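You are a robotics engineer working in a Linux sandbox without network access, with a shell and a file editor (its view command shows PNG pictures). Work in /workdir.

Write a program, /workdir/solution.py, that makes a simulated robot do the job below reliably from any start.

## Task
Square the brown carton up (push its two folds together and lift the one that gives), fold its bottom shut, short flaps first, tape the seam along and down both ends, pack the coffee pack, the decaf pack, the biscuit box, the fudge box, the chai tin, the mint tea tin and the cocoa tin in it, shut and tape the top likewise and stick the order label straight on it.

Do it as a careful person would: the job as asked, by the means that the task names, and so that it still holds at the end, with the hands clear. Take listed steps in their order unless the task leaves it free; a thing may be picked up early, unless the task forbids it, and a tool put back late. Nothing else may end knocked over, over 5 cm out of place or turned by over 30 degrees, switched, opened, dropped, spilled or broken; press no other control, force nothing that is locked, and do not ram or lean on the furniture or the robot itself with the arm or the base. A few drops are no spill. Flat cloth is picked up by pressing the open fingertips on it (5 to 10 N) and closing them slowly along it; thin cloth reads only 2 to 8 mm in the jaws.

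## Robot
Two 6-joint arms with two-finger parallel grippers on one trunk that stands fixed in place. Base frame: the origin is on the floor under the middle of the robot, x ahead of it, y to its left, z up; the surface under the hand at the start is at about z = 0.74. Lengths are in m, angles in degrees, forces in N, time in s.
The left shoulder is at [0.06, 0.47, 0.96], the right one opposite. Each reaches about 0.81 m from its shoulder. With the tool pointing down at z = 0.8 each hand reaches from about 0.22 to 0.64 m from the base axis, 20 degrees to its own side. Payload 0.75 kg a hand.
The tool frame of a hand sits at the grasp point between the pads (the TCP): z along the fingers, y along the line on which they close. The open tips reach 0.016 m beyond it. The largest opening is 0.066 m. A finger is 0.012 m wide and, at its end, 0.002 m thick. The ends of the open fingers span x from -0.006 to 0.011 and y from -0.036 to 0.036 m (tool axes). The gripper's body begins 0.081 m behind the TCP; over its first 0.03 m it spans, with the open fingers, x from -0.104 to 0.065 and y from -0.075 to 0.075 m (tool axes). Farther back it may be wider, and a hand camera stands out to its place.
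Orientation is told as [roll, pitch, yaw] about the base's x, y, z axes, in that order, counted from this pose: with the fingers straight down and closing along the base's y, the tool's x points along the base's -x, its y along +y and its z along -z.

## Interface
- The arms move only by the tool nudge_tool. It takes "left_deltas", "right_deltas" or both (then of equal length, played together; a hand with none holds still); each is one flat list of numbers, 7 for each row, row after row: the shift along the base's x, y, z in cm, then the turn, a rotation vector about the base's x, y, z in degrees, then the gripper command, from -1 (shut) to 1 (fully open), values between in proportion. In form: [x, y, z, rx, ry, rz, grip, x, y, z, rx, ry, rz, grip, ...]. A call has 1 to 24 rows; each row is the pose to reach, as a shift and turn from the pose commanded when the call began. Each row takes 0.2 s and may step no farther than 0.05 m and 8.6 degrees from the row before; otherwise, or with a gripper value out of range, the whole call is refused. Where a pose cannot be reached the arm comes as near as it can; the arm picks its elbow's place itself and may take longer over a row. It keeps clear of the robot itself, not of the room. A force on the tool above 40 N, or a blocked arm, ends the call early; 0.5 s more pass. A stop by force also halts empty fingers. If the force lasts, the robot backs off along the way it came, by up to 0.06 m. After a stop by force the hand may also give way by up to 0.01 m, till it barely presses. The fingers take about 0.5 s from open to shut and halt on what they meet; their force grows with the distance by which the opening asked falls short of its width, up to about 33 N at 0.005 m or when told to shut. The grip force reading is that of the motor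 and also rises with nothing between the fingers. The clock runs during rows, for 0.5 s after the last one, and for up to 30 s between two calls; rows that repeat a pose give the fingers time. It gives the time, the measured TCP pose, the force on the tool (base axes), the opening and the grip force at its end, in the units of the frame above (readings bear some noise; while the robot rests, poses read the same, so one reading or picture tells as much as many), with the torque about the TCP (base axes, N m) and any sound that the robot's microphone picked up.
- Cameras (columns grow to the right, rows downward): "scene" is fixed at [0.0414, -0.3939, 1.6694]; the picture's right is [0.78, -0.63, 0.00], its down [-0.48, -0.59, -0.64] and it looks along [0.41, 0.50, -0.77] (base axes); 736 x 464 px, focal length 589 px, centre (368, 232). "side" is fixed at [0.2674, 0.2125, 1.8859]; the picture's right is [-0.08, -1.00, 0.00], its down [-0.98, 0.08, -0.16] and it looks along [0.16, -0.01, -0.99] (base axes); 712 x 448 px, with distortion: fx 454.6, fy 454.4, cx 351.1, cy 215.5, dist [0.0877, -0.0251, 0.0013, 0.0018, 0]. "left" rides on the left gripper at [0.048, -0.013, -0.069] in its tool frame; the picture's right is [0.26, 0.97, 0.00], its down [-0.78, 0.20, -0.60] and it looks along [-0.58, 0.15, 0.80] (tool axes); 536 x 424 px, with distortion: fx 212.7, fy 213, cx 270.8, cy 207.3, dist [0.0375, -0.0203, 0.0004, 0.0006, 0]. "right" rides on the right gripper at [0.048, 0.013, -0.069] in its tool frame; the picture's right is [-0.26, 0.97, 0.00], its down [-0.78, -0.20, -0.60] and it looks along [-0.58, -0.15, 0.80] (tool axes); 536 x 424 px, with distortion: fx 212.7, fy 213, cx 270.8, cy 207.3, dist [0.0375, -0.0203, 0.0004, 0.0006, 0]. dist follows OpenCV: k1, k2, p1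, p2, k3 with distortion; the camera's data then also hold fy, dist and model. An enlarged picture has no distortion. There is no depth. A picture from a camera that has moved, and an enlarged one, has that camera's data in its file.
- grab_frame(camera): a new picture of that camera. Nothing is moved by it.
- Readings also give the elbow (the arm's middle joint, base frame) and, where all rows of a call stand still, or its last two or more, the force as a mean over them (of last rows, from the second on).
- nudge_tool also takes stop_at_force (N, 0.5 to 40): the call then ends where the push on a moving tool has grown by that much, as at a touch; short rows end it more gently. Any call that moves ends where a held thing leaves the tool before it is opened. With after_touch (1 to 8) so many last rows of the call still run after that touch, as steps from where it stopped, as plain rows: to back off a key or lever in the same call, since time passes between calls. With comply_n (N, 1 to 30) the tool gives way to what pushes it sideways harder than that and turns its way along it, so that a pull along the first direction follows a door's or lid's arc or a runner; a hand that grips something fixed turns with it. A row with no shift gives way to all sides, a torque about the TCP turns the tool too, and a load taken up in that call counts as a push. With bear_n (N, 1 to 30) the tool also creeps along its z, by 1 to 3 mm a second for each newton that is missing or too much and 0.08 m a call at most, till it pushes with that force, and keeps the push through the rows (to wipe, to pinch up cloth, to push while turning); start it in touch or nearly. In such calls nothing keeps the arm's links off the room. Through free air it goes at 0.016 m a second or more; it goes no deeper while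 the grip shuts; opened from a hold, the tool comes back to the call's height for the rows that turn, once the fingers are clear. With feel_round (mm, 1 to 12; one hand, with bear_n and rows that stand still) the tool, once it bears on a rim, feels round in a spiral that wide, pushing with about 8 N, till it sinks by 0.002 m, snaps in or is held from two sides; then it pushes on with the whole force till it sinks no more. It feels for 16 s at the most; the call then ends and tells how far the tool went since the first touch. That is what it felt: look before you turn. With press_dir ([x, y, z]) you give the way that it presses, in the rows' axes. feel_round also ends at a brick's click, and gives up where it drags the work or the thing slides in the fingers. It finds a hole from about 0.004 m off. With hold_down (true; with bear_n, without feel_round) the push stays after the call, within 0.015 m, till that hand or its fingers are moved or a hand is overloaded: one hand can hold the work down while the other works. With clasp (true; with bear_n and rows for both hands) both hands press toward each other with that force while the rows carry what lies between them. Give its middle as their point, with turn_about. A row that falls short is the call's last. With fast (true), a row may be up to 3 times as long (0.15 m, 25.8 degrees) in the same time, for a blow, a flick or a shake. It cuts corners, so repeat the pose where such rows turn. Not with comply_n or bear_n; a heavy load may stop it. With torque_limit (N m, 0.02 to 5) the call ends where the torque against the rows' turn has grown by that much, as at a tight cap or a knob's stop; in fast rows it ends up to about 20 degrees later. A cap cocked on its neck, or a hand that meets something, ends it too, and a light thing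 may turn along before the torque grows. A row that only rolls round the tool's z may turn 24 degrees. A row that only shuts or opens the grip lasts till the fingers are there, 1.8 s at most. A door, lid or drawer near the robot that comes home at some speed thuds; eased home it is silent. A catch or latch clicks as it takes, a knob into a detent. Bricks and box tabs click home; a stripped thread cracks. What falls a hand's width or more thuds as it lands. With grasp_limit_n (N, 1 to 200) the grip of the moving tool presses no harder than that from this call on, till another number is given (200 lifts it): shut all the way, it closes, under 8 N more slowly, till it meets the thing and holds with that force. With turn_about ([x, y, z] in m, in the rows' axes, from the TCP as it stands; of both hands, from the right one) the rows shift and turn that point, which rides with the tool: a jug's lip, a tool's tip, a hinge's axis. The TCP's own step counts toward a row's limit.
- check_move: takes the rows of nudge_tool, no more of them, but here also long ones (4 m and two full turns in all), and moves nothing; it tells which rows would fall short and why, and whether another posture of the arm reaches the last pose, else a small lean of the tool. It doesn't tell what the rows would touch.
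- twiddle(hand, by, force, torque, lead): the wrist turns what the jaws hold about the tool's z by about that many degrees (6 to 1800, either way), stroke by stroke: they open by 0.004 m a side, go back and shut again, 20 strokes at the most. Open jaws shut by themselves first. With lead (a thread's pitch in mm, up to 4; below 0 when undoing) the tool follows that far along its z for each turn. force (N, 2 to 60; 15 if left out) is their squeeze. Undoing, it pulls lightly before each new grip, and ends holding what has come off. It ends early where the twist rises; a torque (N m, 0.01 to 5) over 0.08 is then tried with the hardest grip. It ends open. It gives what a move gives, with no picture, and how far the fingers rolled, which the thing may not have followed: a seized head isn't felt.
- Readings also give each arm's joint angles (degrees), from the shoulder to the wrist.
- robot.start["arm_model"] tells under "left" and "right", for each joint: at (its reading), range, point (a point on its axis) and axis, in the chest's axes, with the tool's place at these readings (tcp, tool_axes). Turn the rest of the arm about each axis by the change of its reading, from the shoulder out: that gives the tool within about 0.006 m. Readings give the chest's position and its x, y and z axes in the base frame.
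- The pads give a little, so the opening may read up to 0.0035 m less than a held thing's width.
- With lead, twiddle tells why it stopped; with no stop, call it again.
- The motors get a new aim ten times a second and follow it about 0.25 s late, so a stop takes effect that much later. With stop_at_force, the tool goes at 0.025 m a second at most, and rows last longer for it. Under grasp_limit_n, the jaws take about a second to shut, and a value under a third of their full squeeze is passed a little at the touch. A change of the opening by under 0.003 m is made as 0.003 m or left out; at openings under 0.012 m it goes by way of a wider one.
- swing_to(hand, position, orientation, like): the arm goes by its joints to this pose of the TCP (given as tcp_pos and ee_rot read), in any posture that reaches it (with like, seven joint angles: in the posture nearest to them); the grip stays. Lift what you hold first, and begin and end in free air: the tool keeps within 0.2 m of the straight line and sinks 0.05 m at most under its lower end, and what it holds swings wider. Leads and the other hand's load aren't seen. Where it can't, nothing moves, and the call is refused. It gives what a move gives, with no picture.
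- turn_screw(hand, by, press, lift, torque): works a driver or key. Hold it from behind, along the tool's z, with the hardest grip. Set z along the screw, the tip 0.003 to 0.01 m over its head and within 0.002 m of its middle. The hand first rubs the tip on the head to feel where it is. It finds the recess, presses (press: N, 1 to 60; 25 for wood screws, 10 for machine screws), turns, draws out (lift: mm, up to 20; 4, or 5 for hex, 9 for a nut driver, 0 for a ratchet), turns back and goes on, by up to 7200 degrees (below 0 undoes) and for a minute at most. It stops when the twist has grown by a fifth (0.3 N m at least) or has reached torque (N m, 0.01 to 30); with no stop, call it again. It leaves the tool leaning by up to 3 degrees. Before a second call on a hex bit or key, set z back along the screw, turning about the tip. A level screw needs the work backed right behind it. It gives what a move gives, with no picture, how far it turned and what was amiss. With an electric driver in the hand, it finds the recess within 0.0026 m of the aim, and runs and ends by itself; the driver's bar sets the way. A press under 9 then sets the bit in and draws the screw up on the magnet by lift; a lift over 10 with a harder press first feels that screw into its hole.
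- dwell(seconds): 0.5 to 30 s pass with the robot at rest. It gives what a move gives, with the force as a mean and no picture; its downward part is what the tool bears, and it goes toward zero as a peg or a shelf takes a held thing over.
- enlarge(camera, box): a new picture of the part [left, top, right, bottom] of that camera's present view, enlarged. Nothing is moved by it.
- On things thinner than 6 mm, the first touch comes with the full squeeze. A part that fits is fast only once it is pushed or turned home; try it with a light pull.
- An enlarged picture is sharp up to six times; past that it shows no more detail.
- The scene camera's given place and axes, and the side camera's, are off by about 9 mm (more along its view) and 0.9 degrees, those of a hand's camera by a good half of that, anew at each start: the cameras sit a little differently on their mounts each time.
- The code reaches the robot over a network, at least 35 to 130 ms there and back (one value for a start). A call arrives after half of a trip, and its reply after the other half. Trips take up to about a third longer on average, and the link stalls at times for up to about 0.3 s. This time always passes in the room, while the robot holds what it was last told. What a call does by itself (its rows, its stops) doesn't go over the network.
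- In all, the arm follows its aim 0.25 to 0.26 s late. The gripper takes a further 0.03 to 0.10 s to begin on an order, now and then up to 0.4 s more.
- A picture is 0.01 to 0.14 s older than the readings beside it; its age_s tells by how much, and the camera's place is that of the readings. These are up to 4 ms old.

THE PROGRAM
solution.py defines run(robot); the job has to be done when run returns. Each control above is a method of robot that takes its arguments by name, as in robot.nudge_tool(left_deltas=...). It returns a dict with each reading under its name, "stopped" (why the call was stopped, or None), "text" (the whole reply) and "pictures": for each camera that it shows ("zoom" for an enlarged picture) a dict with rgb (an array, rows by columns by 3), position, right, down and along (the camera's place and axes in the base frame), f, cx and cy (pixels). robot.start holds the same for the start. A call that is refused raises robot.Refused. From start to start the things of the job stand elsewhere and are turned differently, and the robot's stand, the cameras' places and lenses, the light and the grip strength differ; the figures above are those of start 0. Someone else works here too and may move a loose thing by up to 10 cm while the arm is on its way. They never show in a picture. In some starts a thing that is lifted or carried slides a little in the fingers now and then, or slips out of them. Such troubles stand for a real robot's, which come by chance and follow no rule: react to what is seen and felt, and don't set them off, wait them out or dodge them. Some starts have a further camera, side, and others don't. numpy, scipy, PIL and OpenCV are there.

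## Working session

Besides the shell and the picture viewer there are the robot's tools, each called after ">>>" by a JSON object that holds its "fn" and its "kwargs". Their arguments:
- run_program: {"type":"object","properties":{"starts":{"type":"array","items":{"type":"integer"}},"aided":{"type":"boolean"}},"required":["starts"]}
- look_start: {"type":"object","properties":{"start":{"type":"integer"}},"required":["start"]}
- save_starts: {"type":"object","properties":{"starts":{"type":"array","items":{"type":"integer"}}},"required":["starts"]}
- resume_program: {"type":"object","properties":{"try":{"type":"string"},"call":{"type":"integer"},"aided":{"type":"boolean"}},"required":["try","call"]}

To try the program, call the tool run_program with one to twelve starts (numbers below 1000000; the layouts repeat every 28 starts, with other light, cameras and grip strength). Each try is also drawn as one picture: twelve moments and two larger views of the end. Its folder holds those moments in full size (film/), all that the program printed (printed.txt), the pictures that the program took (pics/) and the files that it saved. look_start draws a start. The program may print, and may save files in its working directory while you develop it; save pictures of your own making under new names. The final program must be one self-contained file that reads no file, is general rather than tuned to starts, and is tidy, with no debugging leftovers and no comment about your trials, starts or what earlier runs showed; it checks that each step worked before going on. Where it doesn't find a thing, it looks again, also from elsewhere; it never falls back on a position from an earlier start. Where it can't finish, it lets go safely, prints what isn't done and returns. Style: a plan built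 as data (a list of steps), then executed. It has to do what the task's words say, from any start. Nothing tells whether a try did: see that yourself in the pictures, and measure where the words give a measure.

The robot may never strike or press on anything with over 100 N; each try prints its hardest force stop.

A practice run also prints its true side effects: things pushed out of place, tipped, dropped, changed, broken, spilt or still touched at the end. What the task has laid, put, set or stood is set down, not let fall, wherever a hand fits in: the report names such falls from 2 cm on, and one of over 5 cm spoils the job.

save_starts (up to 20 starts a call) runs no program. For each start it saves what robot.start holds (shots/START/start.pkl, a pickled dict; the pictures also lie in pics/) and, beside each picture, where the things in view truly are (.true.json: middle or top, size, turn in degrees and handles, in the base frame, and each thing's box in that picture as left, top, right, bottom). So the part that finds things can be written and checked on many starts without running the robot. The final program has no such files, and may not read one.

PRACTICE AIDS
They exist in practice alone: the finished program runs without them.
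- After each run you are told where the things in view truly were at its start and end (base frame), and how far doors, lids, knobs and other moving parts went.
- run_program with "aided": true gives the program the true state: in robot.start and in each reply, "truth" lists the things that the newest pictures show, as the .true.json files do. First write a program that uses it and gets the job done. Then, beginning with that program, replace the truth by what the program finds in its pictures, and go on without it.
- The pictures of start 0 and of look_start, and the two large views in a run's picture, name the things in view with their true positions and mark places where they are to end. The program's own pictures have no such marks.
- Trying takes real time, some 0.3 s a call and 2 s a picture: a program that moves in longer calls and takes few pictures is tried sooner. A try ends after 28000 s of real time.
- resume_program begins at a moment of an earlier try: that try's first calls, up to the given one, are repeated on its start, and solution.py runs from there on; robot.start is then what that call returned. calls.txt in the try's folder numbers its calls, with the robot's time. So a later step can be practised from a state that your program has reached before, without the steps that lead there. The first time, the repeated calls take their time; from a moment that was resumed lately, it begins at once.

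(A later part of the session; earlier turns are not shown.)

```bash
cd /workdir; cat src/core.py src/see.py
```

```text
import math
from itertools import product
import numpy as np
import cv2
from scipy.spatial.transform import Rotation
from scipy.spatial import ConvexHull

# ---------------------------------------------------------------- geometry

X, Y, Z = np.eye(3)
DOWN = np.diag([-1.0, 1.0, -1.0])


def vec(*a):
    return np.array(a, float)


def unit(v):
    v = np.asarray(v, float)
    return v / np.linalg.norm(v)


def norm(v):
    return float(np.linalg.norm(v))


def from_turn(v):
    """The rotation of a rotation vector in degrees."""
    return cv2.Rodrigues(np.radians(v))[0]


def rot(axis, deg):
    return from_turn(unit(axis) * deg)


def turn_of(R):
    """The rotation vector of a rotation, in degrees."""
    return np.degrees(Rotation.from_matrix(R).as_rotvec())


def heading(deg):
    return vec(math.cos(math.radians(deg)), math.sin(math.radians(deg)), 0.0)


def wrap(deg, period=360.0):
    return (deg + period / 2) % period - period / 2


class Pose:
    """A rigid transform: a point and three axes (the columns of R)."""

    def __init__(self, p=(0, 0, 0), R=None):
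        self.p = np.array(p, float)
        self.R = np.eye(3) if R is None else np.array(R, float)

    def __matmul__(self, other):
        if isinstance(other, Pose):
            return Pose(self.p + self.R @ other.p, self.R @ other.R)
        return np.asarray(other, float) @ self.R.T + self.p

    def inv(self):
        return Pose(-self.R.T @ self.p, self.R.T)

    def shifted(self, d):
        return Pose(self.p + d, self.R)

    def back(self, distance):
        return self.shifted(-distance * self.R[:, 2])

    def turned(self, axis, deg, about=None):
        about = self.p if about is None else about
        Q = rot(axis, deg)
        return Pose(about + Q @ (self.p - about), Q @ self.R)

    def toward(self, other, t):
        return Pose(self.p + t * (other.p - self.p), from_turn(t * turn_of(other.R @ self.R.T)) @ self.R)

    def gap(self, other):
        return norm(other.p - self.p), norm(turn_of(other.R @ self.R.T))


def tool_axes(along, closing):
    """Tool axes with the fingers along one direction, closing as near as can be along another."""
    z = unit(along)
    y = unit(closing - z * np.dot(closing, z))
    return np.column_stack([np.cross(y, z), y, z])


def lean(tilt, toward):
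    """A direction tilted from straight down toward a heading."""
    return heading(toward) * math.sin(math.radians(tilt)) - Z * math.cos(math.radians(tilt))


def fingertip(point, axes, off=0.0):
    """The tool pose that has a fingertip, so far off the middle along the closing line, at a point."""
    return Pose(point - axes @ vec(0.0025, off, 0.016), axes)


def jaws(width):
    """The gripper command for an opening."""
    return float(np.clip(width / 0.033 - 1, -1, 1))


# ---------------------------------------------------------------- arms

UPPER_ARM, UPPER_BEND, FOREARM, HAND = 0.3059, 11.31, 0.300, 0.200
JOINT_DRAG = vec(0.13, 0.62, 0.40, 0.28, 0.18, 0.22)  # degrees by which friction holds each joint back
JOINT_STIFFNESS = vec(1.25, 5.5, 4.8, 1.0, 2.1, 0.8)  # N m for each degree
# the corners of the hand's rail, its two cameras and its motor, in tool axes
HAND_HULL = np.array([[x, y, z] for x in (-0.02, 0.02) for y in (-0.075, -0.04, 0.04, 0.075) for z in (-0.081, -0.111)]
                     + [[0.065, y, z] for y in (-0.025, 0.025) for z in (-0.06, -0.095)]
                     + [[x, y, z] for x in (-0.104, -0.065) for y in (-0.025, 0.025) for z in (-0.095, -0.145)]
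                     + [[x, y, z] for x in (-0.035, 0.035) for y in (-0.035, 0.035) for z in (-0.14, -0.19, -0.235)])
# balls (x, y, z, radius) that cover one finger, counted from its pad, and the rest of the hand, in tool axes
FINGER_BALLS = np.array([[0.0025, 0.001, 0.011, 0.006], [0.002, 0.006, -0.012, 0.010], [0, 0.011, -0.036, 0.014], [0, 0.015, -0.06, 0.019]])
HAND_BALLS = np.array([[0, y, -0.098, 0.026] for y in (-0.055, -0.02, 0.02, 0.055)]
                      + [[0.045, 0, -0.078, 0.028], [-0.082, 0, -0.12, 0.035], [-0.045, 0, -0.11, 0.02],
                         [0, 0, -0.14, 0.042], [0, 0, -0.19, 0.045], [0, 0, -0.22, 0.048]])
BEAM_FRONT, BEAM_TOP = 0.16, 0.85  # the beam that carries the arms
JOINT_RANGE = np.array([[-175, 175], [-104, 70], [2, 178], [-175, 175], [-105, 126], [-175, 175]], float)


class Arm:
    """One arm: its kinematics, its last reading and the pose that it is told to hold."""

    def __init__(self, name, start):
        self.name = name
        self.side = 1.0 if name == "left" else -1.0
        self.shoulder = np.array(start["arm_model"][name]["point"][1]) + start["chest position"]
        self.offsets, self.lens = np.zeros(6), Pose()
        self.grey = self.clear = self.tips = None
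        self.read(start)
        self.aim, self.sent = self.pose, self.told
        self.sag, self.sense, self.load = np.zeros(6), np.zeros(6), np.zeros(3)
        self.grip = 1.0 if self.opening > 0.06 else -1.0
        self.carry()

    def carry(self, thing=None, in_hand=None):
        """Notes what the hand holds and its pose in tool axes, and so its shape, its weight and the point that it pushes with."""
        self.holds, self.in_hand = thing, in_hand
        if thing:
            self.carried = np.column_stack([in_hand @ thing.balls[:, :3], thing.balls[:, 3]])
            self.weight, self.centre, self.contact = thing.weight, in_hand @ thing.centre, in_hand @ thing.contact
        else:
            self.carried, self.weight, self.centre, self.contact = np.zeros((0, 4)), 0.0, np.zeros(3), np.zeros(3)

    def read(self, reply):
        get = lambda key: reply[self.name + "_" + key]
        self.told = Pose(get("tcp_pos"), Rotation.from_euler("xyz", get("ee_rot"), degrees=True).as_matrix() @ DOWN)
        self.joints = np.delete(np.array(get("joint angles"), float), 2)
        self.pose = self.correction(self.joints) @ self.told
        self.force = np.array(get("force"), float)
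        self.torque = np.array(get("ft_torque"), float)
        self.opening = get("opening")

    def correction(self, q):
        """What the joints' offsets do to the tool's pose in this posture."""
        return self.chain(q + self.offsets)[2] @ self.chain(q)[2].inv()

    def posture(self, pose, near):
        """The joint readings, nearest to the given ones, at which the tool truly has this pose."""
        q = min(self.postures(pose)[0], key=lambda q: np.abs(wrap(q - near)).sum())
        return q - self.offsets

    def give(self, q, force):
        """By how much the joints give way when the tool pushes with a force and bears what it carries."""
        if not (force.any() or self.weight):
            return np.zeros(6)
        work = lambda tool: (tool @ self.contact) @ force + (tool @ self.centre)[2] * self.weight
        at = work(self.chain(q)[2])
        return vec(*[work(self.chain(q + step)[2]) - at for step in np.degrees(1e-4) * np.eye(6)]) / 1e-4 / JOINT_STIFFNESS

    def order(self, pose, force, before):
        """The pose to command, so that the tool truly gets to this one and pushes there with a force, and its posture."""
        q = self.posture(pose, before)
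        self.sense = np.clip(self.sense + wrap(q - before) / 0.1, -1, 1)
        lead = self.chain(q + JOINT_DRAG * self.sense + self.give(q, force))[2] @ self.chain(q + self.offsets)[2].inv()
        order = lead @ pose
        return Pose(order.p + self.sag[:3], from_turn(self.sag[3:]) @ order.R), q

    def learn_sag(self):
        """Takes what a free move fell short by as the arm's sag."""
        miss = np.r_[self.aim.p - self.pose.p, turn_of(self.aim.R @ self.pose.R.T)]
        most = vec(0.012, 0.012, 0.03, 6, 6, 6)
        self.sag = np.clip(self.sag + 0.8 * miss, -most, most)

    def felt(self):
        """The force on the point of contact, from the joints' torques less their friction and the weight carried."""
        q = self.joints + self.offsets
        tool = self.chain(q)[2]
        moved = [self.chain(q + step)[2] for step in np.degrees(1e-4) * np.eye(6)]
        rates = lambda point: np.array([other @ point - tool @ point for other in moved]) / 1e-4
        spins = np.radians([turn_of(other.R @ tool.R.T) for other in moved]) / 1e-4
        friction = JOINT_DRAG * JOINT_STIFFNESS
        torques = rates(np.zeros(3)) @ self.force + spins @ self.torque + rates(self.centre)[:, 2] * self.weight + friction * self.sense
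        trust = 1 / (friction * (1 - 0.7 * np.abs(self.sense)))
        return np.linalg.lstsq(np.vstack([rates(self.contact) * trust[:, None], np.eye(3) / 10]), np.r_[torques * trust, 0, 0, 0], rcond=None)[0]

    def slack(self, pose):
        """How many degrees (or thrice as many millimetres) the arm has to spare at this pose; below 0 it can't take it."""
        (q, _), span = self.postures(pose)
        hull = pose @ HAND_HULL
        beam = np.maximum(hull[:, 0] - BEAM_FRONT, hull[:, 2] - BEAM_TOP).min()
        return min((q - JOINT_RANGE[:, 0]).min(), (JOINT_RANGE[:, 1] - q).min(), q[4] - 8,
                   (UPPER_ARM + FOREARM - 0.003 - span) / 0.003, beam / 0.003)

    def chain(self, q):
        """The elbow, the wrist and the tool pose at these joint angles."""
        base = rot(Z, -self.side * q[0])
        elbow = self.shoulder + base @ rot(Y, q[1] + UPPER_BEND) @ Z * UPPER_ARM
        fore = base @ rot(Y, q[1] + q[2])
        wrist = elbow + fore @ Z * FOREARM
        R = fore @ rot(Z, -self.side * q[3]) @ rot(Y, q[4]) @ rot(Z, -self.side * q[5])
        return elbow, wrist, Pose(wrist + R @ Z * HAND, R)

    def balls(self, q, opening, laden=True):
        """Balls that cover the arm at these joint angles, and what it carries."""
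        elbow, wrist, tool = self.chain(q)
        finger = FINGER_BALLS + vec(0, opening / 2, 0, 0)
        hand = np.vstack([finger, finger * vec(1, -1, 1, 1), HAND_BALLS] + [self.carried] * laden)
        share = np.linspace(0.2, 1, 5)[:, None]
        links = np.vstack([self.shoulder + share * (elbow - self.shoulder), wrist + share * (elbow - wrist)])
        return np.vstack([tool @ hand[:, :3], links]), np.r_[hand[:, 3], np.full(len(links), 0.045)]

    def postures(self, pose):
        """The two sets of joint angles (elbow up) that give a tool pose, and how far the wrist is stretched out."""
        w = pose.p - pose.R[:, 2] * HAND - self.shoulder
        span = norm(w)
        d = min(max(span, 0.05), UPPER_ARM + FOREARM - 1e-6)
        yaw = math.degrees(math.atan2(w[1], w[0]))
        lean = math.degrees(math.atan2(math.hypot(w[0], w[1]), w[2]))
        inner = math.degrees(math.acos((UPPER_ARM ** 2 + d * d - FOREARM ** 2) / (2 * UPPER_ARM * d)))
        bend = math.degrees(math.acos((d * d - UPPER_ARM ** 2 - FOREARM ** 2) / (2 * UPPER_ARM * FOREARM)))
        q1, q2 = lean - inner - UPPER_BEND, bend + UPPER_BEND
        M = (rot(Z, yaw) @ rot(Y, q1 + q2)).T @ pose.R
        b = math.degrees(math.acos(min(1.0, max(-1.0, M[2, 2]))))
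        a = math.degrees(math.atan2(M[1, 2], M[0, 2]))
        c = math.degrees(math.atan2(M[2, 1], -M[2, 0]))
        s = -self.side
        return [vec(s * yaw, q1, q2, wrap(s * a), b, wrap(s * c)),
                vec(s * yaw, q1, q2, wrap(s * a + 180), -b, wrap(s * c + 180))], span
# ---------------------------------------------------------------- pictures

TABLE = 0.74


class View:
    """A picture with the camera that took it."""

    def __init__(self, data, arm=None):
        self.rgb = np.ascontiguousarray(data["rgb"])
        R = np.column_stack([data["right"], data["down"], data["along"]])
        self.pose = self.told = Pose(data["position"], Rotation.from_matrix(R).as_matrix())
        self.K = np.array([[data["f"], 0, data["cx"]], [0, data.get("fy", data["f"]), data["cy"]], [0, 0, 1.0]])
        self.dist = np.array(data.get("dist", np.zeros(5)), float)
        self.size = np.array(self.rgb.shape[1::-1])
        self.clear = np.ones(self.rgb.shape[:2], bool)
        self.arm, self.masks = arm, {}
        if arm:
            self.joints = arm.joints
            self.in_hand = arm.told.inv() @ self.told
            self.tool = arm.chain(arm.joints)[2].inv() @ arm.told
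            self.place()

    def place(self):
        """Puts a hand camera where the arm's calibration says it was."""
        arm = self.arm
        self.pose = arm.chain(self.joints + arm.offsets)[2] @ self.tool @ arm.lens @ self.in_hand

    def grey(self):
        """Samples of the table's colour."""
        grid = np.array([[x, y, TABLE] for x in np.arange(0.3, 0.62, 0.01) for y in np.arange(-0.6, 0.6, 0.01)])
        rgb = self.at(self.rgb, self.project(grid[self.sees(grid)])).astype(float)
        return rgb[(rgb.min(1) > 0.75 * rgb.max(1)) & (rgb.max(1) > 45)]

    def balance(self, grey):
        """Scales the colours so that the table is 1 in each."""
        self.light = cv2.GaussianBlur((self.rgb / grey).astype(np.float32), (0, 0), 0.7)
        self.hsv = cv2.cvtColor(self.light, cv2.COLOR_RGB2HSV)

    def at(self, picture, pixels):
        px = np.clip(pixels.astype(int), 0, self.size - 1)
        return picture[px[:, 1], px[:, 0]]

    def sees(self, points, margin=2):
        c, px = self.pose.inv() @ points, self.project(points)
        ahead = c[:, 2] > 0.55 * np.hypot(c[:, 0], c[:, 1]) + 0.01
        return ahead & np.all((px > margin) & (px < self.size - margin), 1) & self.at(self.clear, px)

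    def project(self, points):
        c = self.pose.inv() @ np.atleast_2d(points)
        depth = np.maximum(c[:, 2], 1e-3)
        x, y = c[:, 0] / depth, c[:, 1] / depth
        k1, k2, p1, p2, k3 = self.dist
        r2 = np.minimum(x * x + y * y, 3.0)
        g = 1 + r2 * (k1 + r2 * (k2 + r2 * k3))
        u = x * g + 2 * p1 * x * y + p2 * (r2 + 2 * x * x)
        v = y * g + 2 * p2 * x * y + p1 * (r2 + 2 * y * y)
        return np.column_stack([u * self.K[0, 0] + self.K[0, 2], v * self.K[1, 1] + self.K[1, 2]])

    def sights(self, pixels):
        """The directions of pixels, in the camera's axes."""
        if not len(pixels):
            return np.zeros((0, 3))
        n = cv2.undistortPoints(np.asarray(pixels, float).reshape(-1, 1, 2), self.K, self.dist).reshape(-1, 2)
        return units(np.column_stack([n, np.ones(len(n))]))

    def on_level(self, pixels, z):
        d = self.sights(pixels) @ self.pose.R.T
        return self.pose.p + d * ((z - self.pose.p[2]) / np.minimum(d[:, 2], -1e-3))[:, None]


def units(v):
    return v / np.linalg.norm(v, axis=-1, keepdims=True)


class Colour:
    """A hue with the saturation and brightness (the table's is 1) that go with it."""

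    def __init__(self, hue, spread, saturation, brightness=(0.15, 9.0), tint=None):
        self.hue, self.spread, self.saturation, self.brightness = hue, spread, saturation, brightness
        rgb = cv2.cvtColor(np.float32([[[hue, 1, 1]]]), cv2.COLOR_HSV2RGB)[0, 0]
        self.tint = np.float32(unit(rgb - rgb.mean()) if tint is None else tint)

    def mask(self, view):
        if self not in view.masks:
            h, s, v = cv2.split(view.hsv)
< truncated lines 328-409 >
...ock((0.0474, 0.0474, 0.0001), (0, 0, 0.0357))])
    return Thing(name, [(colour, edges_of(shape))], [(colour, (0.048, 0.048, 0.036), (0, 0, 0))], 90)


def goods():
    return [packet("coffee pack", (0.095, 0.048, 0.034), BLACK, 0.006),
            packet("decaf pack", (0.095, 0.048, 0.034), Colour(223, 14, (0.42, 1)), 0.0065),
            packet("biscuit box", (0.1, 0.045, 0.03), Colour(43, 7, (0.62, 1))),
            packet("fudge box", (0.075, 0.045, 0.028), Colour(338, 12, (0.28, 0.8))),
            tin("chai tin", Colour(3, 11, (0.36, 1))),
            tin("mint tea tin", Colour(115, 30, (0.22, 1))),
            tin("cocoa tin", Colour(22, 7, (0.55, 1)))]


def flat_carton():
    """The flat carton about its middle: the flaps' edges lie along y, the folds along x."""
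    edges = [border(vec(0.137 * s, -0.202, 0.0138), vec(0.137 * s, 0.032, 0.0138), Z, s * X) for s in (-1, 1)]
    for y, low, high in ((-0.204, 0.006, 0.0138), (0.203, 0.0005, 0.008)):
        edges += [[vec(-0.045, y, z), vec(0.045, y, z), face, Y * np.sign(y)] for z, face in ((low, -Z), (high, Z))]
        edges += [[vec(0.055 * s, y - 0.001 * np.sign(y), z), vec(0.128 * s, y - 0.001 * np.sign(y), z), face, Y * np.sign(y)]
                  for s in (-1, 1) for z, face in ((low, -Z), (high, Z))]
    return Thing("flat carton", [(CARD, np.array(edges))], [(CARD, (0.272, 0.407, 0.004), (0, 0, 0.006))])


def tape_gun():
    """The gun lying on its side, about the middle of its outline: x runs from the handle to the roller."""
    handle, roll = (RED, (0.1305, 0.022, 0.03), (-0.08825, -0.017, 0.014)), (0.036, 0.0085, 0.005)
    parts = [(RED, block(*handle[1:], 0.006)), (ROLL, drum(0.054, 0.048, roll)), (RED, drum(0.0357, 0.001, roll + 0.0474 * Z))]
    gun = Thing("tape gun", [(colour, edges_of(shape)) for colour, shape in parts],
                [handle, (RED, (0.06, 0.06, 0.002), (*roll[:2], 0.052))], 360, ((0.307, 0.125, 0.058), (0, 0, 0)))
    gun.weight, gun.centre, gun.contact = 5.5, vec(0.025, -0.005, 0.029), vec(0.1415, -0.0505, 0.029)
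    gun.balls = np.array([[x, -0.017, 0.029, 0.02] for x in (-0.14, -0.11, -0.08)]
                         + [[0.036, 0.0085, 0.029, 0.06], [0.095, -0.025, 0.029, 0.035], [0.138, -0.044, 0.029, 0.032]])
    return gun


def order_label(height=0.075):
    """The label, so high over the table, with the bulk of its feeder: x runs from its free end inward."""
    size, foot = (0.114, 0.076, 0.0002), (0, 0, height)
    label = Thing("order label", [(WHITE, edges_of(block(size, foot)))], [(WHITE, size, foot)], 180, ((0.15, 0.11, height), (0.018, 0, 0)))
    label.weight, label.balls = 0.0, np.array([[0, 0, height - drop, 0.045] for drop in (0.015, 0.05)])
    return label


LENGTH, WIDTH, FLAP, BOARD = 0.24, 0.17, 0.086, 0.0035
SPANS, HINGES = vec(WIDTH, LENGTH, WIDTH, LENGTH), vec(0.047, 0.051, 0.047, 0.051)  # of the walls toward +x, +y, -x and -y
PANELS = np.column_stack([np.r_[SPANS + 2 * BOARD, SPANS - 0.006, SPANS - 0.006], np.full(12, BOARD), np.r_[2 * HINGES, np.full(8, FLAP)]])
SEAM = np.array([[x, 0, BOARD / 2] for x in np.linspace(-0.11, 0.11, 23)])
SHEAR, LOWER, UPPER, SHORT, LONG = 3, [4, 5, 6, 7], [8, 9, 10, 11], [8, 10], [9, 11]  # places in the carton's state


class Carton:
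    """Four walls and eight flaps; its x runs along the long walls, its z along the tube.

    Its state holds x, y, yaw, the angle between the walls and how far each flap is folded in. Lying, it is
    placed by the wall that it lies on, else by its middle. A flap has the same number as a piece and in the state.
    """

    name = "carton"

    def __init__(self):
        self.pieces = [Thing("panel", [(CARD, edges_of(block(size)))], [(CARD, size, (0, 0, 0))]) for size in PANELS]
        self.state = self.pose = None
        self.lying = self.on_table = True

    def arrange(self, state):
        self.state = np.array(state, float)
        facing, across = heading(90 - state[SHEAR]), heading(180 - state[SHEAR])
        outward = np.tile([facing, Y, -facing, -Y], (3, 1))
        middles = np.tile([X * LENGTH, across * WIDTH, -X * LENGTH, -across * WIDTH], (3, 1)) / 2 + outward * BOARD / 2
        folds = np.radians(np.r_[np.zeros(4), state[4:]])[:, None]
        up = np.repeat([Z, -Z, Z], 4, 0) * np.cos(folds) - outward * np.sin(folds)
        along = np.cross(Z, outward)
        R = rot(Z, state[2]) @ (np.column_stack([Y, Z, X]) if self.lying else np.eye(3))
        axes = R @ np.stack([along, np.cross(up, along), up], 2)
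        feet = (middles + np.r_[-HINGES, -HINGES, HINGES][:, None] * Z) @ R.T
        corners = feet[:, None] + (np.array([[-0.5, 0, 0], [0.5, 0, 0], [0.5, 0, 1], [-0.5, 0, 1]]) * PANELS[:, None]) @ axes.transpose(0, 2, 1)
        lowest = (corners[..., 2].min(1) - np.abs(axes[:, 2, 1]) * BOARD / 2).min()
        self.pose = Pose(vec(*(state[:2] - self.lying * (R @ middles[3])[:2]), TABLE - lowest), R)
        self.corners = corners + self.pose.p
        for piece, foot, own in zip(self.pieces, feet, axes):
            piece.pose = Pose(self.pose.p + foot, own)

    def expect(self, places, values):
        state = self.state.copy()
        state[places] = values
        self.arrange(state)

    @property
    def top(self):
        """The frame in the middle between the upper long flaps' hinges."""
        return self.pose @ Pose(Z * HINGES[1])

    def bulk(self):
        return [block for piece in self.pieces for block in piece.bulk()] if self.on_table else []

    def shadow(self, view, shrink=1):
        """Where a picture, made so many times smaller, should show it."""
        mask = np.zeros(view.size[::-1] // shrink, np.uint8)
        for corners in view.project(self.corners.reshape(-1, 3)).reshape(-1, 4, 2):
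            cv2.fillConvexPoly(mask, np.int32(16 * np.clip(corners / shrink - 0.5, -1500, 1500)), 1, shift=4)
        return mask > 0


# ---------------------------------------------------------------- fitting


def solve(misses, x, sigma, soft, rounds=4, likely=None):
    """Makes the misses small, paying little heed to those well over `soft`; x keeps within about sigma of what is likely."""
    likely, x = x if likely is None else likely, np.array(x, float)
    for _ in range(rounds):
        r = misses(x)
        J = np.column_stack([(misses(x + 1e-3 * step) - r) / 1e-3 for step in np.diag(sigma)])
        weight = 0.25 / (soft ** 2 + r ** 2)
        step = np.linalg.solve(J.T @ (J * weight[:, None]) + np.eye(len(x)), -J.T @ (weight * r) - (x - likely) / sigma)
        x += step * sigma
        if np.abs(step).max() < 0.003:
            break
    return x, misses(x)


def trace(view, thing, reach, covered=None):
    """Finds a thing's outline within so many pixels of where it should be, but where other pieces cover the background.

    Gives rows of (sight, edge's start, edge's end), and for how many it looked.
    """
    found, sought = [np.zeros((0, 3, 3))], 0
    eye = thing.pose.inv() @ view.pose.p
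    for colour, edges in thing.parts:
        a, b, one, other = edges.transpose(1, 0, 2)
        rim = np.sum(one * (eye - a), 1) * np.sum(other * (eye - a), 1) < 0
        a, b, out = a[rim], b[rim], (one + other)[rim]
        across = units(np.cross(a - eye, b - eye))
        flip = (np.sum(across * out, 1) < 0)[:, None]
        a, b, across = np.where(flip, b, a), np.where(flip, a, b), np.where(flip, -across, across)
        length = view.K[0, 0] * np.linalg.norm(units(a - eye) - units(b - eye), axis=1)
        count = np.where(length < 3, 0, np.ceil(np.sqrt(length / 2))).astype(int)
        if not count.sum():
            continue
        which = np.repeat(np.arange(len(a)), count)
        points = a[which] + (b - a)[which] * np.concatenate([(np.arange(n) + 1) / (n + 1) for n in count])[:, None]
        px = view.project(thing.pose @ points)
        normal = units(view.project(thing.pose @ (points + 1e-4 * across[which])) - px + 1e-9)
        open_to_view = view.sees(thing.pose @ points, 5) & view.at(view.clear, px + 3 * normal)
        if covered is not None:
            open_to_view &= ~(view.at(covered, px + 2.5 * normal) | view.at(covered, px + 6 * normal))
        steps = np.arange(-reach - 3, reach + 3.1, 0.5)
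        line = np.float32(px[:, None] + steps[:, None] * normal[:, None] - 0.5)
        tint = cv2.remap(view.light, line[..., 0], line[..., 1], cv2.INTER_LINEAR) @ colour.tint
        fall = np.minimum(tint[:, 3:-9], tint[:, 1:-11] + 0.05) - np.maximum(tint[:, 9:-3], tint[:, 12:])
        best, rows = 6 + np.argmax(fall * (1 - 0.2 * np.abs(steps[6:-6]) / reach), 1), np.arange(len(px))
        near = tint[rows[:, None], best[:, None] + np.arange(-4, 5)]
        slope = np.maximum(-np.diff(near, axis=1), 0) ** 2 + 1e-12
        px = px + normal * (steps[best] + slope @ np.arange(-1.75, 1.8, 0.5) / slope.sum(1))[:, None]
        own = colour.mask(view)
        open_to_view &= view.at(view.clear, px + 3 * normal)
        if colour is not BLACK:
            open_to_view &= ~view.at(DARK.mask(view), px + 3 * normal)
        ok = open_to_view & (fall[rows, best - 6] > 0.045) & (view.at(own, px - 1.5 * normal) | view.at(own, px - 2.5 * normal))
        found.append(np.stack([view.sights(px[ok]), a[which][ok], b[which][ok]], 1))
        sought += open_to_view.sum()
    return np.concatenate(found), sought


def off_edge(view, thing, traced):
    """By how many pixels traced points lie outside the thing's edges."""
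    eye = thing.pose.inv() @ view.pose
    across = units(np.cross(traced[:, 1] - eye.p, traced[:, 2] - eye.p))
    return view.K[0, 0] * np.sum(across * (traced[:, 0] @ eye.R.T), 1)


def paint(views, colour, heights, cells):
    """For places on the table: 1 where the views agree on a body of this colour between two heights, -1 where on none."""
    votes, weights = 0.0, 0.1
    for view in views:
        mask = cv2.morphologyEx(colour.mask(view).astype(np.uint8), cv2.MORPH_CLOSE, np.ones((5, 5))) > 0
        levels = [np.column_stack([cells, np.full(len(cells), TABLE + z)]) for z in heights]
        seen = np.array([view.sees(points) for points in levels])
        filled = np.all(~seen | [view.at(mask, view.project(points)) for points in levels], 0)
        steep = np.maximum(units(view.pose.p - levels[0])[:, 2], 0) ** 2
        weight = steep * np.where(filled, seen.mean(0), 1.0)
        votes, weights = votes + weight * (2.0 * filled - 1), weights + weight
    return votes / weights


def search(views, thing, area, avoid=(), cell=0.004):
    """The likeliest place (x, y, yaw) of a thing within an area (two corners), and how well it fits, from 0 to 1."""
    reach = max(norm(np.abs(foot[:2]) + np.array(size[:2]) / 2) for _, size, foot in thing.blocks) + 0.015
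    half = math.ceil(reach / cell)
    xs, ys = (np.arange(low - half * cell, high + half * cell, cell) for low, high in zip(*area))
    cells = np.stack(np.meshgrid(xs, ys, indexing="ij"), -1)
    maps = [np.float32(paint(views, colour, (foot[2] + 0.25 * size[2], foot[2] + size[2]), cells.reshape(-1, 2))).reshape(cells.shape[:2])
            for colour, size, foot in thing.blocks]
    free = np.ones(cells.shape[:2], bool)
    for at, radius in avoid:
        free &= np.linalg.norm(cells - at[:2], axis=-1) > radius
    local = np.stack(np.meshgrid(*[np.arange(-half, half + 1) * cell] * 2, indexing="ij"), -1)
    best = (None, -1.0)
    for yaw in np.arange(-thing.period / 2, thing.period / 2, min(15.0, 0.6 / reach)):
        fit = 0.0
        for (_, size, foot), painted in zip(thing.blocks, maps):
            beyond = (np.abs(local @ rot(Z, yaw)[:2, :2] - foot[:2]) - np.array(size[:2]) / 2).max(-1)
            core, ring = (beyond < 0) & (beyond > -0.03), (beyond > 0.002) & (beyond < 0.012)
            fit = fit + cv2.filter2D(painted, -1, np.float32(core / core.sum() - ring / ring.sum()), borderType=cv2.BORDER_CONSTANT)
        fit = np.where(free, fit / 2 / len(maps), -1)[half:-half, half:-half]
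        i, j = np.unravel_index(np.argmax(fit), fit.shape)
        if fit[i, j] > best[1]:
            best = (vec(*cells[i + half, j + half], yaw), float(fit[i, j]))
    return best


def refine(views, thing, sigma=(0.05, 0.05, 10)):
    """Fits a thing's state, where sigma lets it vary, to its outline; gives the share of the outline in view that fits."""
    sigma, state = np.array(sigma, float), thing.state.copy()
    free = sigma > 0
    likely = state[free]
    for reach, soft in ((9, 3.0), (5, 1.2), (3, 0.6)):
        shadows = [thing.shadow(view) for view in views]
        traces = [(view, piece, *trace(view, piece, reach, covered)) for view, covered in zip(views, shadows) for piece in thing.pieces]
        if sum(len(t[2]) for t in traces) < 8:
            return 0.0

        def misses(x):
            state[free] = x
            thing.arrange(state)
            return np.concatenate([off_edge(*t[:3]) for t in traces if len(t[2])])
        left = solve(misses, state[free], sigma[free], soft, likely=likely)[1]
    return float(np.sum(np.abs(left) < 2) / (sum(t[3] for t in traces) + 3))


def climb(score, state, sigma):
    """Steps a state, by ever smaller shares of sigma, to where the score is greatest."""
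    best = score(state)
    for size in (1, 0.5, 0.25, 0.12):
        before = -np.inf
        while best > before:
            before = best
            for step in size * np.diag(sigma)[sigma > 0]:
                best, state = max([(best, state)] + [(score(trial), trial) for trial in (state + step, state - step)], key=lambda t: t[0])
    return state


def match(views, carton, sigma):
    """Lays the carton over the card that the views show, from afar; gives the share of it in view that shows as card."""
    likely, maps = carton.state, []
    for view in views:
        card = CARD.mask(view)
        shown = np.float32(np.where(card, 1, -1) * (view.clear & (card | ~(BLACK.mask(view) | TAPE.mask(view)))))
        area = (4 * norm(view.pose.p - carton.pose.p) / view.K[0, 0]) ** 2
        maps.append(area * cv2.resize(shown, tuple(view.size // 4), interpolation=cv2.INTER_AREA))
    under = lambda: np.concatenate([shown[carton.shadow(view, 4)] for view, shown in zip(views, maps)])

    def score(state):
        carton.arrange(state)
        return under().sum() - 2e-4 * np.sum(np.abs(state - likely) / np.maximum(sigma, 1e-9))
    carton.arrange(climb(score, climb(score, likely, sigma * (np.arange(12) < 3)), sigma))
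    return float(np.maximum(under(), 0).sum() / (np.abs(under()).sum() + 1e-4))


def taped_share(views, top, line):
    """The share of some points in the top's frame that show tape: it is more strongly coloured than the card on both sides."""
    rows, shown = [top @ (np.array(line) + side * Y) for side in (0, 0.045, -0.045)], []
    for view in views:
        middle, *sides = (view.at(view.hsv[..., 1], view.project(row)) for row in rows)
        shown.append(view.sees(rows[0]) & (middle > np.max(sides, 0) + 0.08))
    return float(np.mean(np.any(shown, 0)))
```

```bash
cd /workdir; sed -n 84,172p src/see.py; cat src/calib.py src/rig.py
```

```text
    def mask(self, view):
        if self not in view.masks:
            h, s, v = cv2.split(view.hsv)
            view.masks[self] = ((np.abs(wrap(h - self.hue)) <= self.spread) & (s >= self.saturation[0]) & (s <= self.saturation[1])
                                & (v >= self.brightness[0]) & (v <= self.brightness[1]))
        return view.masks[self]


CARD = Colour(32, 11, (0.24, 0.66))
TAPE = Colour(31, 10, (0.62, 1))
ROLL = Colour(31, 11, (0.33, 1))
RED = Colour(3, 11, (0.5, 1))
BLACK = Colour(0, 180, (0, 0.4), (0, 0.55), tint=-np.ones(3) / 6)
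DARK = Colour(0, 180, (0, 0.4), (0, 0.4))
WHITE = Colour(0, 180, (0, 0.25), (1.15, 9), tint=np.ones(3) / 6)

# ---------------------------------------------------------------- shapes


def block(size, at=(0, 0, 0), rounded=0.0):
    """The corners of a block that stands on the point given."""
    signs = np.array([[a, b, c] for a in (-1, 1) for b in (-1, 1) for c in (-1, 1)])
    cuts = 0.586 * rounded * (1 - np.eye(3)) if rounded else np.zeros((1, 3))
    return np.vstack([signs * (np.array(size) / 2 - cut) for cut in cuts]) + at + Z * size[2] / 2


def drum(radius, height, at):
    return np.array([heading(a) * radius + Z * z for a in range(0, 360, 15) for z in (0, height)]) + at


def edges_of(points):
    """The edges of a convex body: for each, its two ends and the normals of its two faces."""
    hull = ConvexHull(points)
    normal = hull.equations[:, :3]
    return np.array([[*points[np.delete(corners, k)], normal[i], normal[j]]
                     for i, corners in enumerate(hull.simplices) for k, j in enumerate(hull.neighbors[i])
                     if i < j and normal[i] @ normal[j] < 0.999])


def border(a, b, face, outward):
    """The free edge of a thin sheet."""
    return [a, b, face, unit(0.05 * outward - face)]


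class Thing:
    """A rigid thing of coloured parts, [(colour, edges), ...].

    It is searched for by blocks, [(colour, size, foot), ...], and kept clear of by its bulk, (size, foot);
    in a hand, by balls that cover it.
    """

    def __init__(self, name, parts, blocks, period=180, bulk=None):
        self.name, self.parts, self.blocks, self.period = name, parts, blocks, period
        self.size, self.foot = map(np.array, bulk or blocks[0][1:])
        self.state = self.pose = None
        self.pieces, self.on_table = [self], True
        self.weight, self.centre, self.contact = 0.8, Z * self.size[2] / 2, np.zeros(3)
        self.balls = np.array([[*self.centre + x * (self.size[0] - self.size[1]) * X, 0.03] for x in (-0.5, 0, 0.5)])

    def arrange(self, state):
        """Stands it on the table at (x, y, yaw)."""
        self.state = np.array(state, float)
        self.pose = Pose(vec(*state[:2], TABLE), rot(Z, state[2]))

    def bulk(self):
        return [(self.pose @ Pose(self.foot + Z * self.size[2] / 2), self.size)] if self.pose and self.on_table else []

    def gap(self, point):
        """How far from a point its bulk lies, seen from above."""
        return norm(np.maximum(np.abs(self.pose.inv() @ vec(*point[:2], TABLE) - self.foot) - self.size / 2, 0)[:2])

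    def shadow(self, view):
        return np.zeros(view.clear.shape, bool)


def place_of(pose):
    return vec(*pose.p[:2], math.degrees(math.atan2(pose.R[1, 0], pose.R[0, 0])))


def packet(name, size, colour, rounded=0.0):
    return Thing(name, [(colour, edges_of(block(size, rounded=rounded)))], [(colour, size, (0, 0, 0))])


def tin(name, colour):
    shape = np.vstack([block((0.0454, 0.0454, 0.001)), block((0.0474, 0.0474, 0.0001), (0, 0, 0.0357))])
    return Thing(name, [(colour, edges_of(shape))], [(colour, (0.048, 0.048, 0.036), (0, 0, 0))], 90)


def goods():
# ---------------------------------------------------------------- calibration

BENCH = ((0.2, -0.7), (0.8, 0.8))  # the part of the table that the arms can work on
FINGERTIPS = np.array([[0.0085, -0.0328, 0.016], [0.0085, 0.0328, 0.016]])
ARM_SIGMA = np.r_[np.full(6, 3.0), np.full(3, 0.005), np.full(3, 0.4)]


def around(at, radius):
    return (at[0] - radius, at[1] - radius), (at[0] + radius, at[1] + radius)


def study_hand(arm, views):
    """Learns a hand camera's colour balance and where it sees the open fingers."""
    arm.grey = np.median(np.vstack([view.grey() for view in views]), 0)
    bright = np.sort([view.rgb.max(2) for view in views], 0)[-2] / arm.grey.mean()
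    dark = cv2.resize(np.float32(bright), None, fx=4, fy=4, interpolation=cv2.INTER_CUBIC) < 0.65
    outlines = sorted(cv2.findContours(np.uint8(dark), cv2.RETR_EXTERNAL, cv2.CHAIN_APPROX_NONE)[0], key=len)[-2:]
    outlines = sorted(((c[:, 0] + 0.5) / 4 for c in outlines), key=lambda c: c[:, 0].mean())
    arm.tips = views[0].sights([c[np.argmax(c @ vec(0.55 * inward + 0.25 * arm.side, -1))] for c, inward in zip(outlines, (1, -1))])
    arm.clear = cv2.dilate(np.uint8(cv2.GaussianBlur(bright, (3, 3), 0) < 0.55), np.ones((3, 3))) == 0
    for view in views:
        view.balance(arm.grey)
        view.clear = arm.clear


def tip_misses(view):
    seen = (view.arm.lens @ view.in_hand).inv() @ FINGERTIPS
    return view.K[0, 0] * (seen[:, :2] / seen[:, 2:] - view.arm.tips[:, :2] / view.arm.tips[:, 2:]).ravel()


def adjust(arms, views, things, misses, soft, tips=0.7):
    """Fits both arms' joint offsets, their cameras' seats and the things' places to what was seen."""
    own = [next(view for view in views if view.arm is arm) for arm in arms]

    def all_misses(x):
        for arm, numbers in zip(arms, x[:24].reshape(2, 12)):
            arm.offsets, arm.lens = numbers[:6], Pose(numbers[6:9], from_turn(numbers[9:]))
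        for view in views:
            view.place()
        for thing, place in zip(things, x[24:].reshape(-1, 3)):
            thing.arrange(place)
        return np.concatenate([misses()] + [tip_misses(view) * soft / tips for view in own] * 4)

    x = np.concatenate([np.r_[arm.offsets, arm.lens.p, turn_of(arm.lens.R)] for arm in arms] + [thing.state for thing in things])
    sigma = np.r_[ARM_SIGMA, ARM_SIGMA, np.tile([0.05, 0.05, 10], len(things))]
    return solve(all_misses, x, sigma, soft, likely=np.r_[np.zeros(24), x[24:]])[1]


def keep_clear_of(things):
    """Circles on the table that the things fill."""
    return [(thing.pose @ vec(*foot), max(size[:2]) / 2 + 0.03) for thing in things for _, size, foot in thing.blocks]


def spot(views, thing, avoid):
    """Where most single views find a thing, with each view's own finding; nothing if none does."""
    finds = [(view, *search([view], thing, BENCH, avoid, 0.008)) for view in views]
    finds = [find for find in finds if find[2] > 0.45]
    if not finds:
        return []
    near = lambda find: [other for other in finds if norm(other[1][:2] - find[1][:2]) < 0.08]
    finds = near(max(finds, key=lambda find: sum(fit - 0.4 for _, _, fit in near(find)) + find[2]))
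    thing.arrange(max(finds, key=lambda find: find[2])[1])
    return finds


def calibrate(arms, views, gun, carton, items):
    """Finds the things and the arms' errors together; gives the things that it found."""
    sightings = {gun: spot(views, gun, [])}
    taken = keep_clear_of([gun] if gun.pose else [])
    sightings.update({thing: spot(views, thing, taken) for thing in [carton] + items if thing.blocks[0][0] is not BLACK})
    middle = lambda thing: vec(0, 0, thing.blocks[0][2][2] + thing.blocks[0][1][2] / 2)
    marks = [(view, thing, view.project(vec(*place[:2], TABLE) + middle(thing))[0])
             for thing, finds in sightings.items() for view, place, _ in finds]
    things = [thing for thing, finds in sightings.items() if finds]
    for soft in (10, 3):
        adjust(arms, views, things, lambda: np.concatenate([v.project(t.pose @ middle(t))[0] - px for v, t, px in marks]), soft)
    for thing in things:
        thing.arrange(search(views, thing, around(thing.state, 0.04))[0])
    for reach, soft in ((9, 3.0), (5, 1.2), (3, 0.6)):
        traces = [(view, thing, trace(view, thing, reach)[0]) for view in views for thing in things]
        traces = [t for t in traces if len(t[2]) > 2]
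        misses = adjust(arms, views, things, lambda: np.concatenate([off_edge(*t) for t in traces]), soft)
    return misses
# ---------------------------------------------------------------- moving

ROW_TIME, MOST_ROWS, ROW_LIMIT = 0.2, 24, vec(0.049, 8.5)
JOINT_SWEEP = vec(1, 1, 1, 0.6, 0.6, 0.55)  # how much each joint moves the hand, by comparison
EASY_RANGE = np.array([[-90, 110], [-60, 62], [50, 160], [-165, 165], [15, 118], [-168, 168]], float)


class Failed(Exception):
    """A step can't be done."""


class Rig:
    """Moves the two arms along paths of absolute poses."""

    def __init__(self, robot, obstacles):
        self.robot, self.obstacles = robot, obstacles
        self.left, self.right = Arm("left", robot.start), Arm("right", robot.start)
        self.arms = [self.left, self.right]
        self.reply, self.sounds = robot.start, []

    def take(self, reply):
        """Takes in the readings and sounds of a reply; fails if the call was cut short."""
        self.reply = reply
        self.sounds += [sound for line in reply["text"].splitlines() if line.startswith("heard:") for sound in line[6:].replace(",", " ").split()]
        for arm in self.arms:
            arm.read(reply)
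        stopped = reply.get("stopped") or ("a pose was out of reach" if "out of reach" in reply["text"] else None)
        if stopped:
            for arm in self.arms:
                arm.aim, arm.sent, arm.sense, arm.load = arm.pose, arm.told, np.zeros(6), np.zeros(3)
            raise Failed(stopped)

    def other(self, arm):
        return self.arms[arm is self.left]

    def wait(self, seconds):
        self.take(self.robot.dwell(seconds=seconds))

    def play(self, rows, touching=(), **options):
        """Plays {arm: [(pose, grip, force), ...]}, all of one length."""
        orders = {}
        for arm, own in rows.items():
            q, orders[arm] = arm.posture(arm.aim if arm in touching else arm.pose, arm.joints), [arm.sent]
            for pose, _, force in own:
                order, q = arm.order(pose, force, q)
                orders[arm].append(order)
        steps = []
        for k in range(len(own)):
            n = math.ceil(max((np.array(o[k].gap(o[k + 1])) / ROW_LIMIT).max() for o in orders.values()) + 1e-9)
            steps += [(k, (i + 1) / n) for i in range(n)]
        size = math.ceil(len(steps) / math.ceil(len(steps) / MOST_ROWS))
        for first in range(0, len(steps), size):
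            args = dict(options)
            for arm, own in rows.items():
                numbers = args[arm.name + "_deltas"] = []
                for k, share in steps[first:first + size]:
                    order = orders[arm][k].toward(orders[arm][k + 1], share)
                    numbers += map(float, [*(100 * (order.p - arm.sent.p)), *turn_of(order.R @ arm.sent.R.T), own[k][1]])
                arm.sent, (arm.aim, arm.grip, arm.load) = order, own[k]
            self.take(self.robot.nudge_tool(**args))
        for arm in rows:
            if arm not in touching:
                arm.learn_sag()

    def follow(self, paths, speed=0.2, spin=40.0, grips=None, loads=None, hold=0, **options):
        """Moves arms in step through {arm: [pose, ...]}, at so many m/s and degrees/s at most.

        `loads` gives the force with which an arm is to push, for all of its poses or for each; the others let up.
        """
        rows = {arm: [] for arm in paths}
        legs = max(len(p) for p in paths.values())
        filled = lambda first, rest: [first] + list(rest) + [rest[-1]] * (legs - len(rest))
        way = {arm: filled(arm.aim, p) for arm, p in paths.items()}
        load = {arm: filled(arm.load, np.atleast_2d((loads or {}).get(arm, np.zeros(3)))) for arm in paths}
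        for k in range(legs):
            gaps = np.array([[*way[arm][k].gap(way[arm][k + 1]), norm(load[arm][k + 1] - load[arm][k])] for arm in paths])
            n = max(1, math.ceil((gaps / vec(speed, spin, 15.0)).max() / ROW_TIME - 1e-6))
            for arm in paths:
                grip = (grips or {}).get(arm, arm.grip)
                rows[arm] += [(way[arm][k].toward(way[arm][k + 1], t), grip, (1 - t) * load[arm][k] + t * load[arm][k + 1])
                              for t in np.arange(1, n + 1) / n]
        for r in rows.values():
            r += [r[-1]] * hold
        self.play(rows, **options)

    def move(self, arm, *poses, grip=None, load=None, **options):
        self.follow({arm: poses}, grips={} if grip is None else {arm: grip}, loads={} if load is None else {arm: load}, **options)

    def push(self, arm, *poses, speed=0.05, **options):
        """A move in touch with something."""
        self.move(arm, *poses, speed=speed, touching=[arm], **options)

    def settle(self, *arms, within=0.0015):
        """Trims free arms onto their aims."""
        for _ in range(3):
            off = [arm for arm in arms if norm(arm.aim.p - arm.pose.p) > within]
            if off:
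                self.follow({arm: [arm.aim] for arm in off})

    def grip(self, arm, width, hold=3, **options):
        """Opens or shuts the jaws where they are; gives the opening that they reach."""
        self.push(arm, arm.aim, grip=jaws(width), load=arm.load, hold=hold, **options)
        return arm.opening

    def clearance(self, arm, opening, blocks=None):
        """A function that gives the free room round an arm at some joint angles, or at a pose.

        That is for the bare arm among some blocks, or else for the arm and its load among all there is.
        """
        other = self.other(arm)
        others, radii = (np.zeros((0, 3)), np.zeros(0)) if blocks else other.balls(other.joints + other.offsets, other.opening)
        at, axes, half = (np.array(part) for part in zip(*[(pose.p, pose.R, np.array(size) / 2) for pose, size in blocks or self.obstacles()]))

        def room(q):
            points, own = arm.balls(arm.postures(q)[0][0] if isinstance(q, Pose) else q, opening, not blocks)
            beyond = np.abs((points - at[:, None]) @ axes) - half[:, None]
            apart = np.linalg.norm(np.maximum(beyond, 0), axis=2) + np.minimum(beyond.max(2), 0)
            between = np.linalg.norm(points - others[:, None], axis=2) - radii[:, None] - 0.01
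            return (np.vstack([apart, between]) - own).min()
        return room

    def route(self, arm, pose, opening, margin=0.025):
        """Joint angles along a free way to a pose, straight in the joint angles but for a detour or two; nothing if there is none."""
        room = self.clearance(arm, opening)
        first, last = arm.posture(arm.aim, arm.joints) + arm.offsets, arm.postures(pose)[0][0]
        ends = [(q, room(q) - 0.002) for q in (first, last)]
        steps = lambda a, b, size: np.linspace(a, b, 1 + math.ceil(np.abs((b - a) * JOINT_SWEEP).max() / size + 1e-6))[1:]
        needed = lambda q: min(margin, *[spare + 0.0008 * max(0, np.abs((q - end) * JOINT_SWEEP).max() - 3) for end, spare in ends])
        free = lambda a, b: all(room(q) > needed(q) for size in (12, 2.5) for q in steps(a, b, size))
        length = lambda way: np.linalg.norm(np.diff(way, axis=0) * JOINT_SWEEP, axis=1).sum()
        dice = np.random.default_rng(0)
        detour = lambda t, spread: np.clip(first + t * (last - first) + dice.normal(0, spread, 6) * vec(1, 1, 1, 1.3, 1.3, 2), *EASY_RANGE.T)
        ways = [[first, last]] + sorted(([first, detour(dice.random(), dice.uniform(5, 30)), last] for _ in range(300)), key=length)
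        ways += sorted(([first, detour(0.1, 20), detour(0.9, 20), last] for _ in range(600)), key=length)
        for way in ways:
            if all(room(q) > margin for q in way[1:-1]) and all(free(a, b) for a, b in zip(way, way[1:])):
                return np.vstack([first] + [steps(a, b, 1) for a, b in zip(way, way[1:])])
        return None

    def travel(self, paths, grip=None, speed=0.22, spin=40.0):
        """Takes arms clear of everything to the first poses of {arm: [pose, ...]}, and straight on through the others."""
        opening = lambda arm: max(arm.opening, 0.033 * (1 + (-1 if grip is None else grip)))
        ways = {arm: self.route(arm, path[0], opening(arm)) for arm, path in paths.items()}
        blocked = [arm for arm in ways if ways[arm] is None]
        if len(blocked) == len(ways):
            raise Failed("the %s hand has no free way" % blocked[0].name)
        ways = {arm: paced(arm, way, 0.9 * ROW_TIME * vec(speed, spin)) for arm, way in ways.items() if arm not in blocked}
        if blocked or (len(ways) == 2 and meet(ways)):
            for arm in sorted(paths, key=lambda arm: arm in blocked):
                self.travel({arm: paths[arm]}, grip, speed, spin)
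        else:
            self.follow({arm: [arm.chain(q)[2] for q in way[:-1]] + list(paths[arm]) for arm, way in ways.items()},
                        speed, spin, {} if grip is None else dict.fromkeys(ways, grip))

    def vantage(self, arm, target, eyes):
        """The handiest pose that has an arm's camera look at a target from one of some places, the first ones by choice."""
        room, options = self.clearance(arm, 0.066), []
        for rank, eye in enumerate(eyes):
            for roll in range(0, 360, 20):
                axes = tool_axes(target - eye, heading(roll)) @ rot(Y, 12)
                pose = Pose(eye - axes @ vec(0.048, -0.013 * arm.side, -0.069), axes)
                q, slack = arm.postures(pose)[0][0], arm.slack(pose)
                if slack > 3:
                    options.append((25 * rank + norm((q - arm.joints) * JOINT_SWEEP) / 2 - 2 * min(slack, 15), pose))
        for _, pose in sorted(options, key=lambda option: option[0]):
            if room(pose) > 0.03:
                return pose
        return None

    def look(self, arm):
        view = View(self.robot.grab_frame(camera=arm.name)["pictures"][arm.name], arm)
        if arm.grey is not None:
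            view.balance(arm.grey)
            view.clear = arm.clear
        return view


def gap_to(blocks, points):
    """How near some points come to some blocks."""
    return min(np.linalg.norm(np.maximum(np.abs(pose.inv() @ np.array(points)) - np.array(size) / 2, 0), axis=1).min() for pose, size in blocks)


def paced(arm, way, most):
    """Thins out the joint angles of a way, so that each step moves and turns the tool by about so much."""
    poses = [arm.chain(q)[2] for q in way]
    sizes = np.maximum([(np.array(a.gap(b)) / most).max() for a, b in zip(poses, poses[1:])], np.abs(np.diff(way, axis=0)).max(1) / 12)
    done = np.r_[0, np.cumsum(sizes)]
    return np.column_stack([np.interp(np.linspace(0, done[-1], math.ceil(done[-1] + 1e-6) + 1)[1:], done, joint) for joint in way.T])


def meet(ways):
    """Whether two arms come near each other when they go their ways in step."""
    for k in range(max(map(len, ways.values()))):
        (a, ra), (b, rb) = (arm.balls(way[min(k, len(way) - 1)], 0.066) for arm, way in ways.items())
        if (np.linalg.norm(a[:, None] - b, axis=2) - ra[:, None] - rb).min() < 0.03:
            return True
    return False
```

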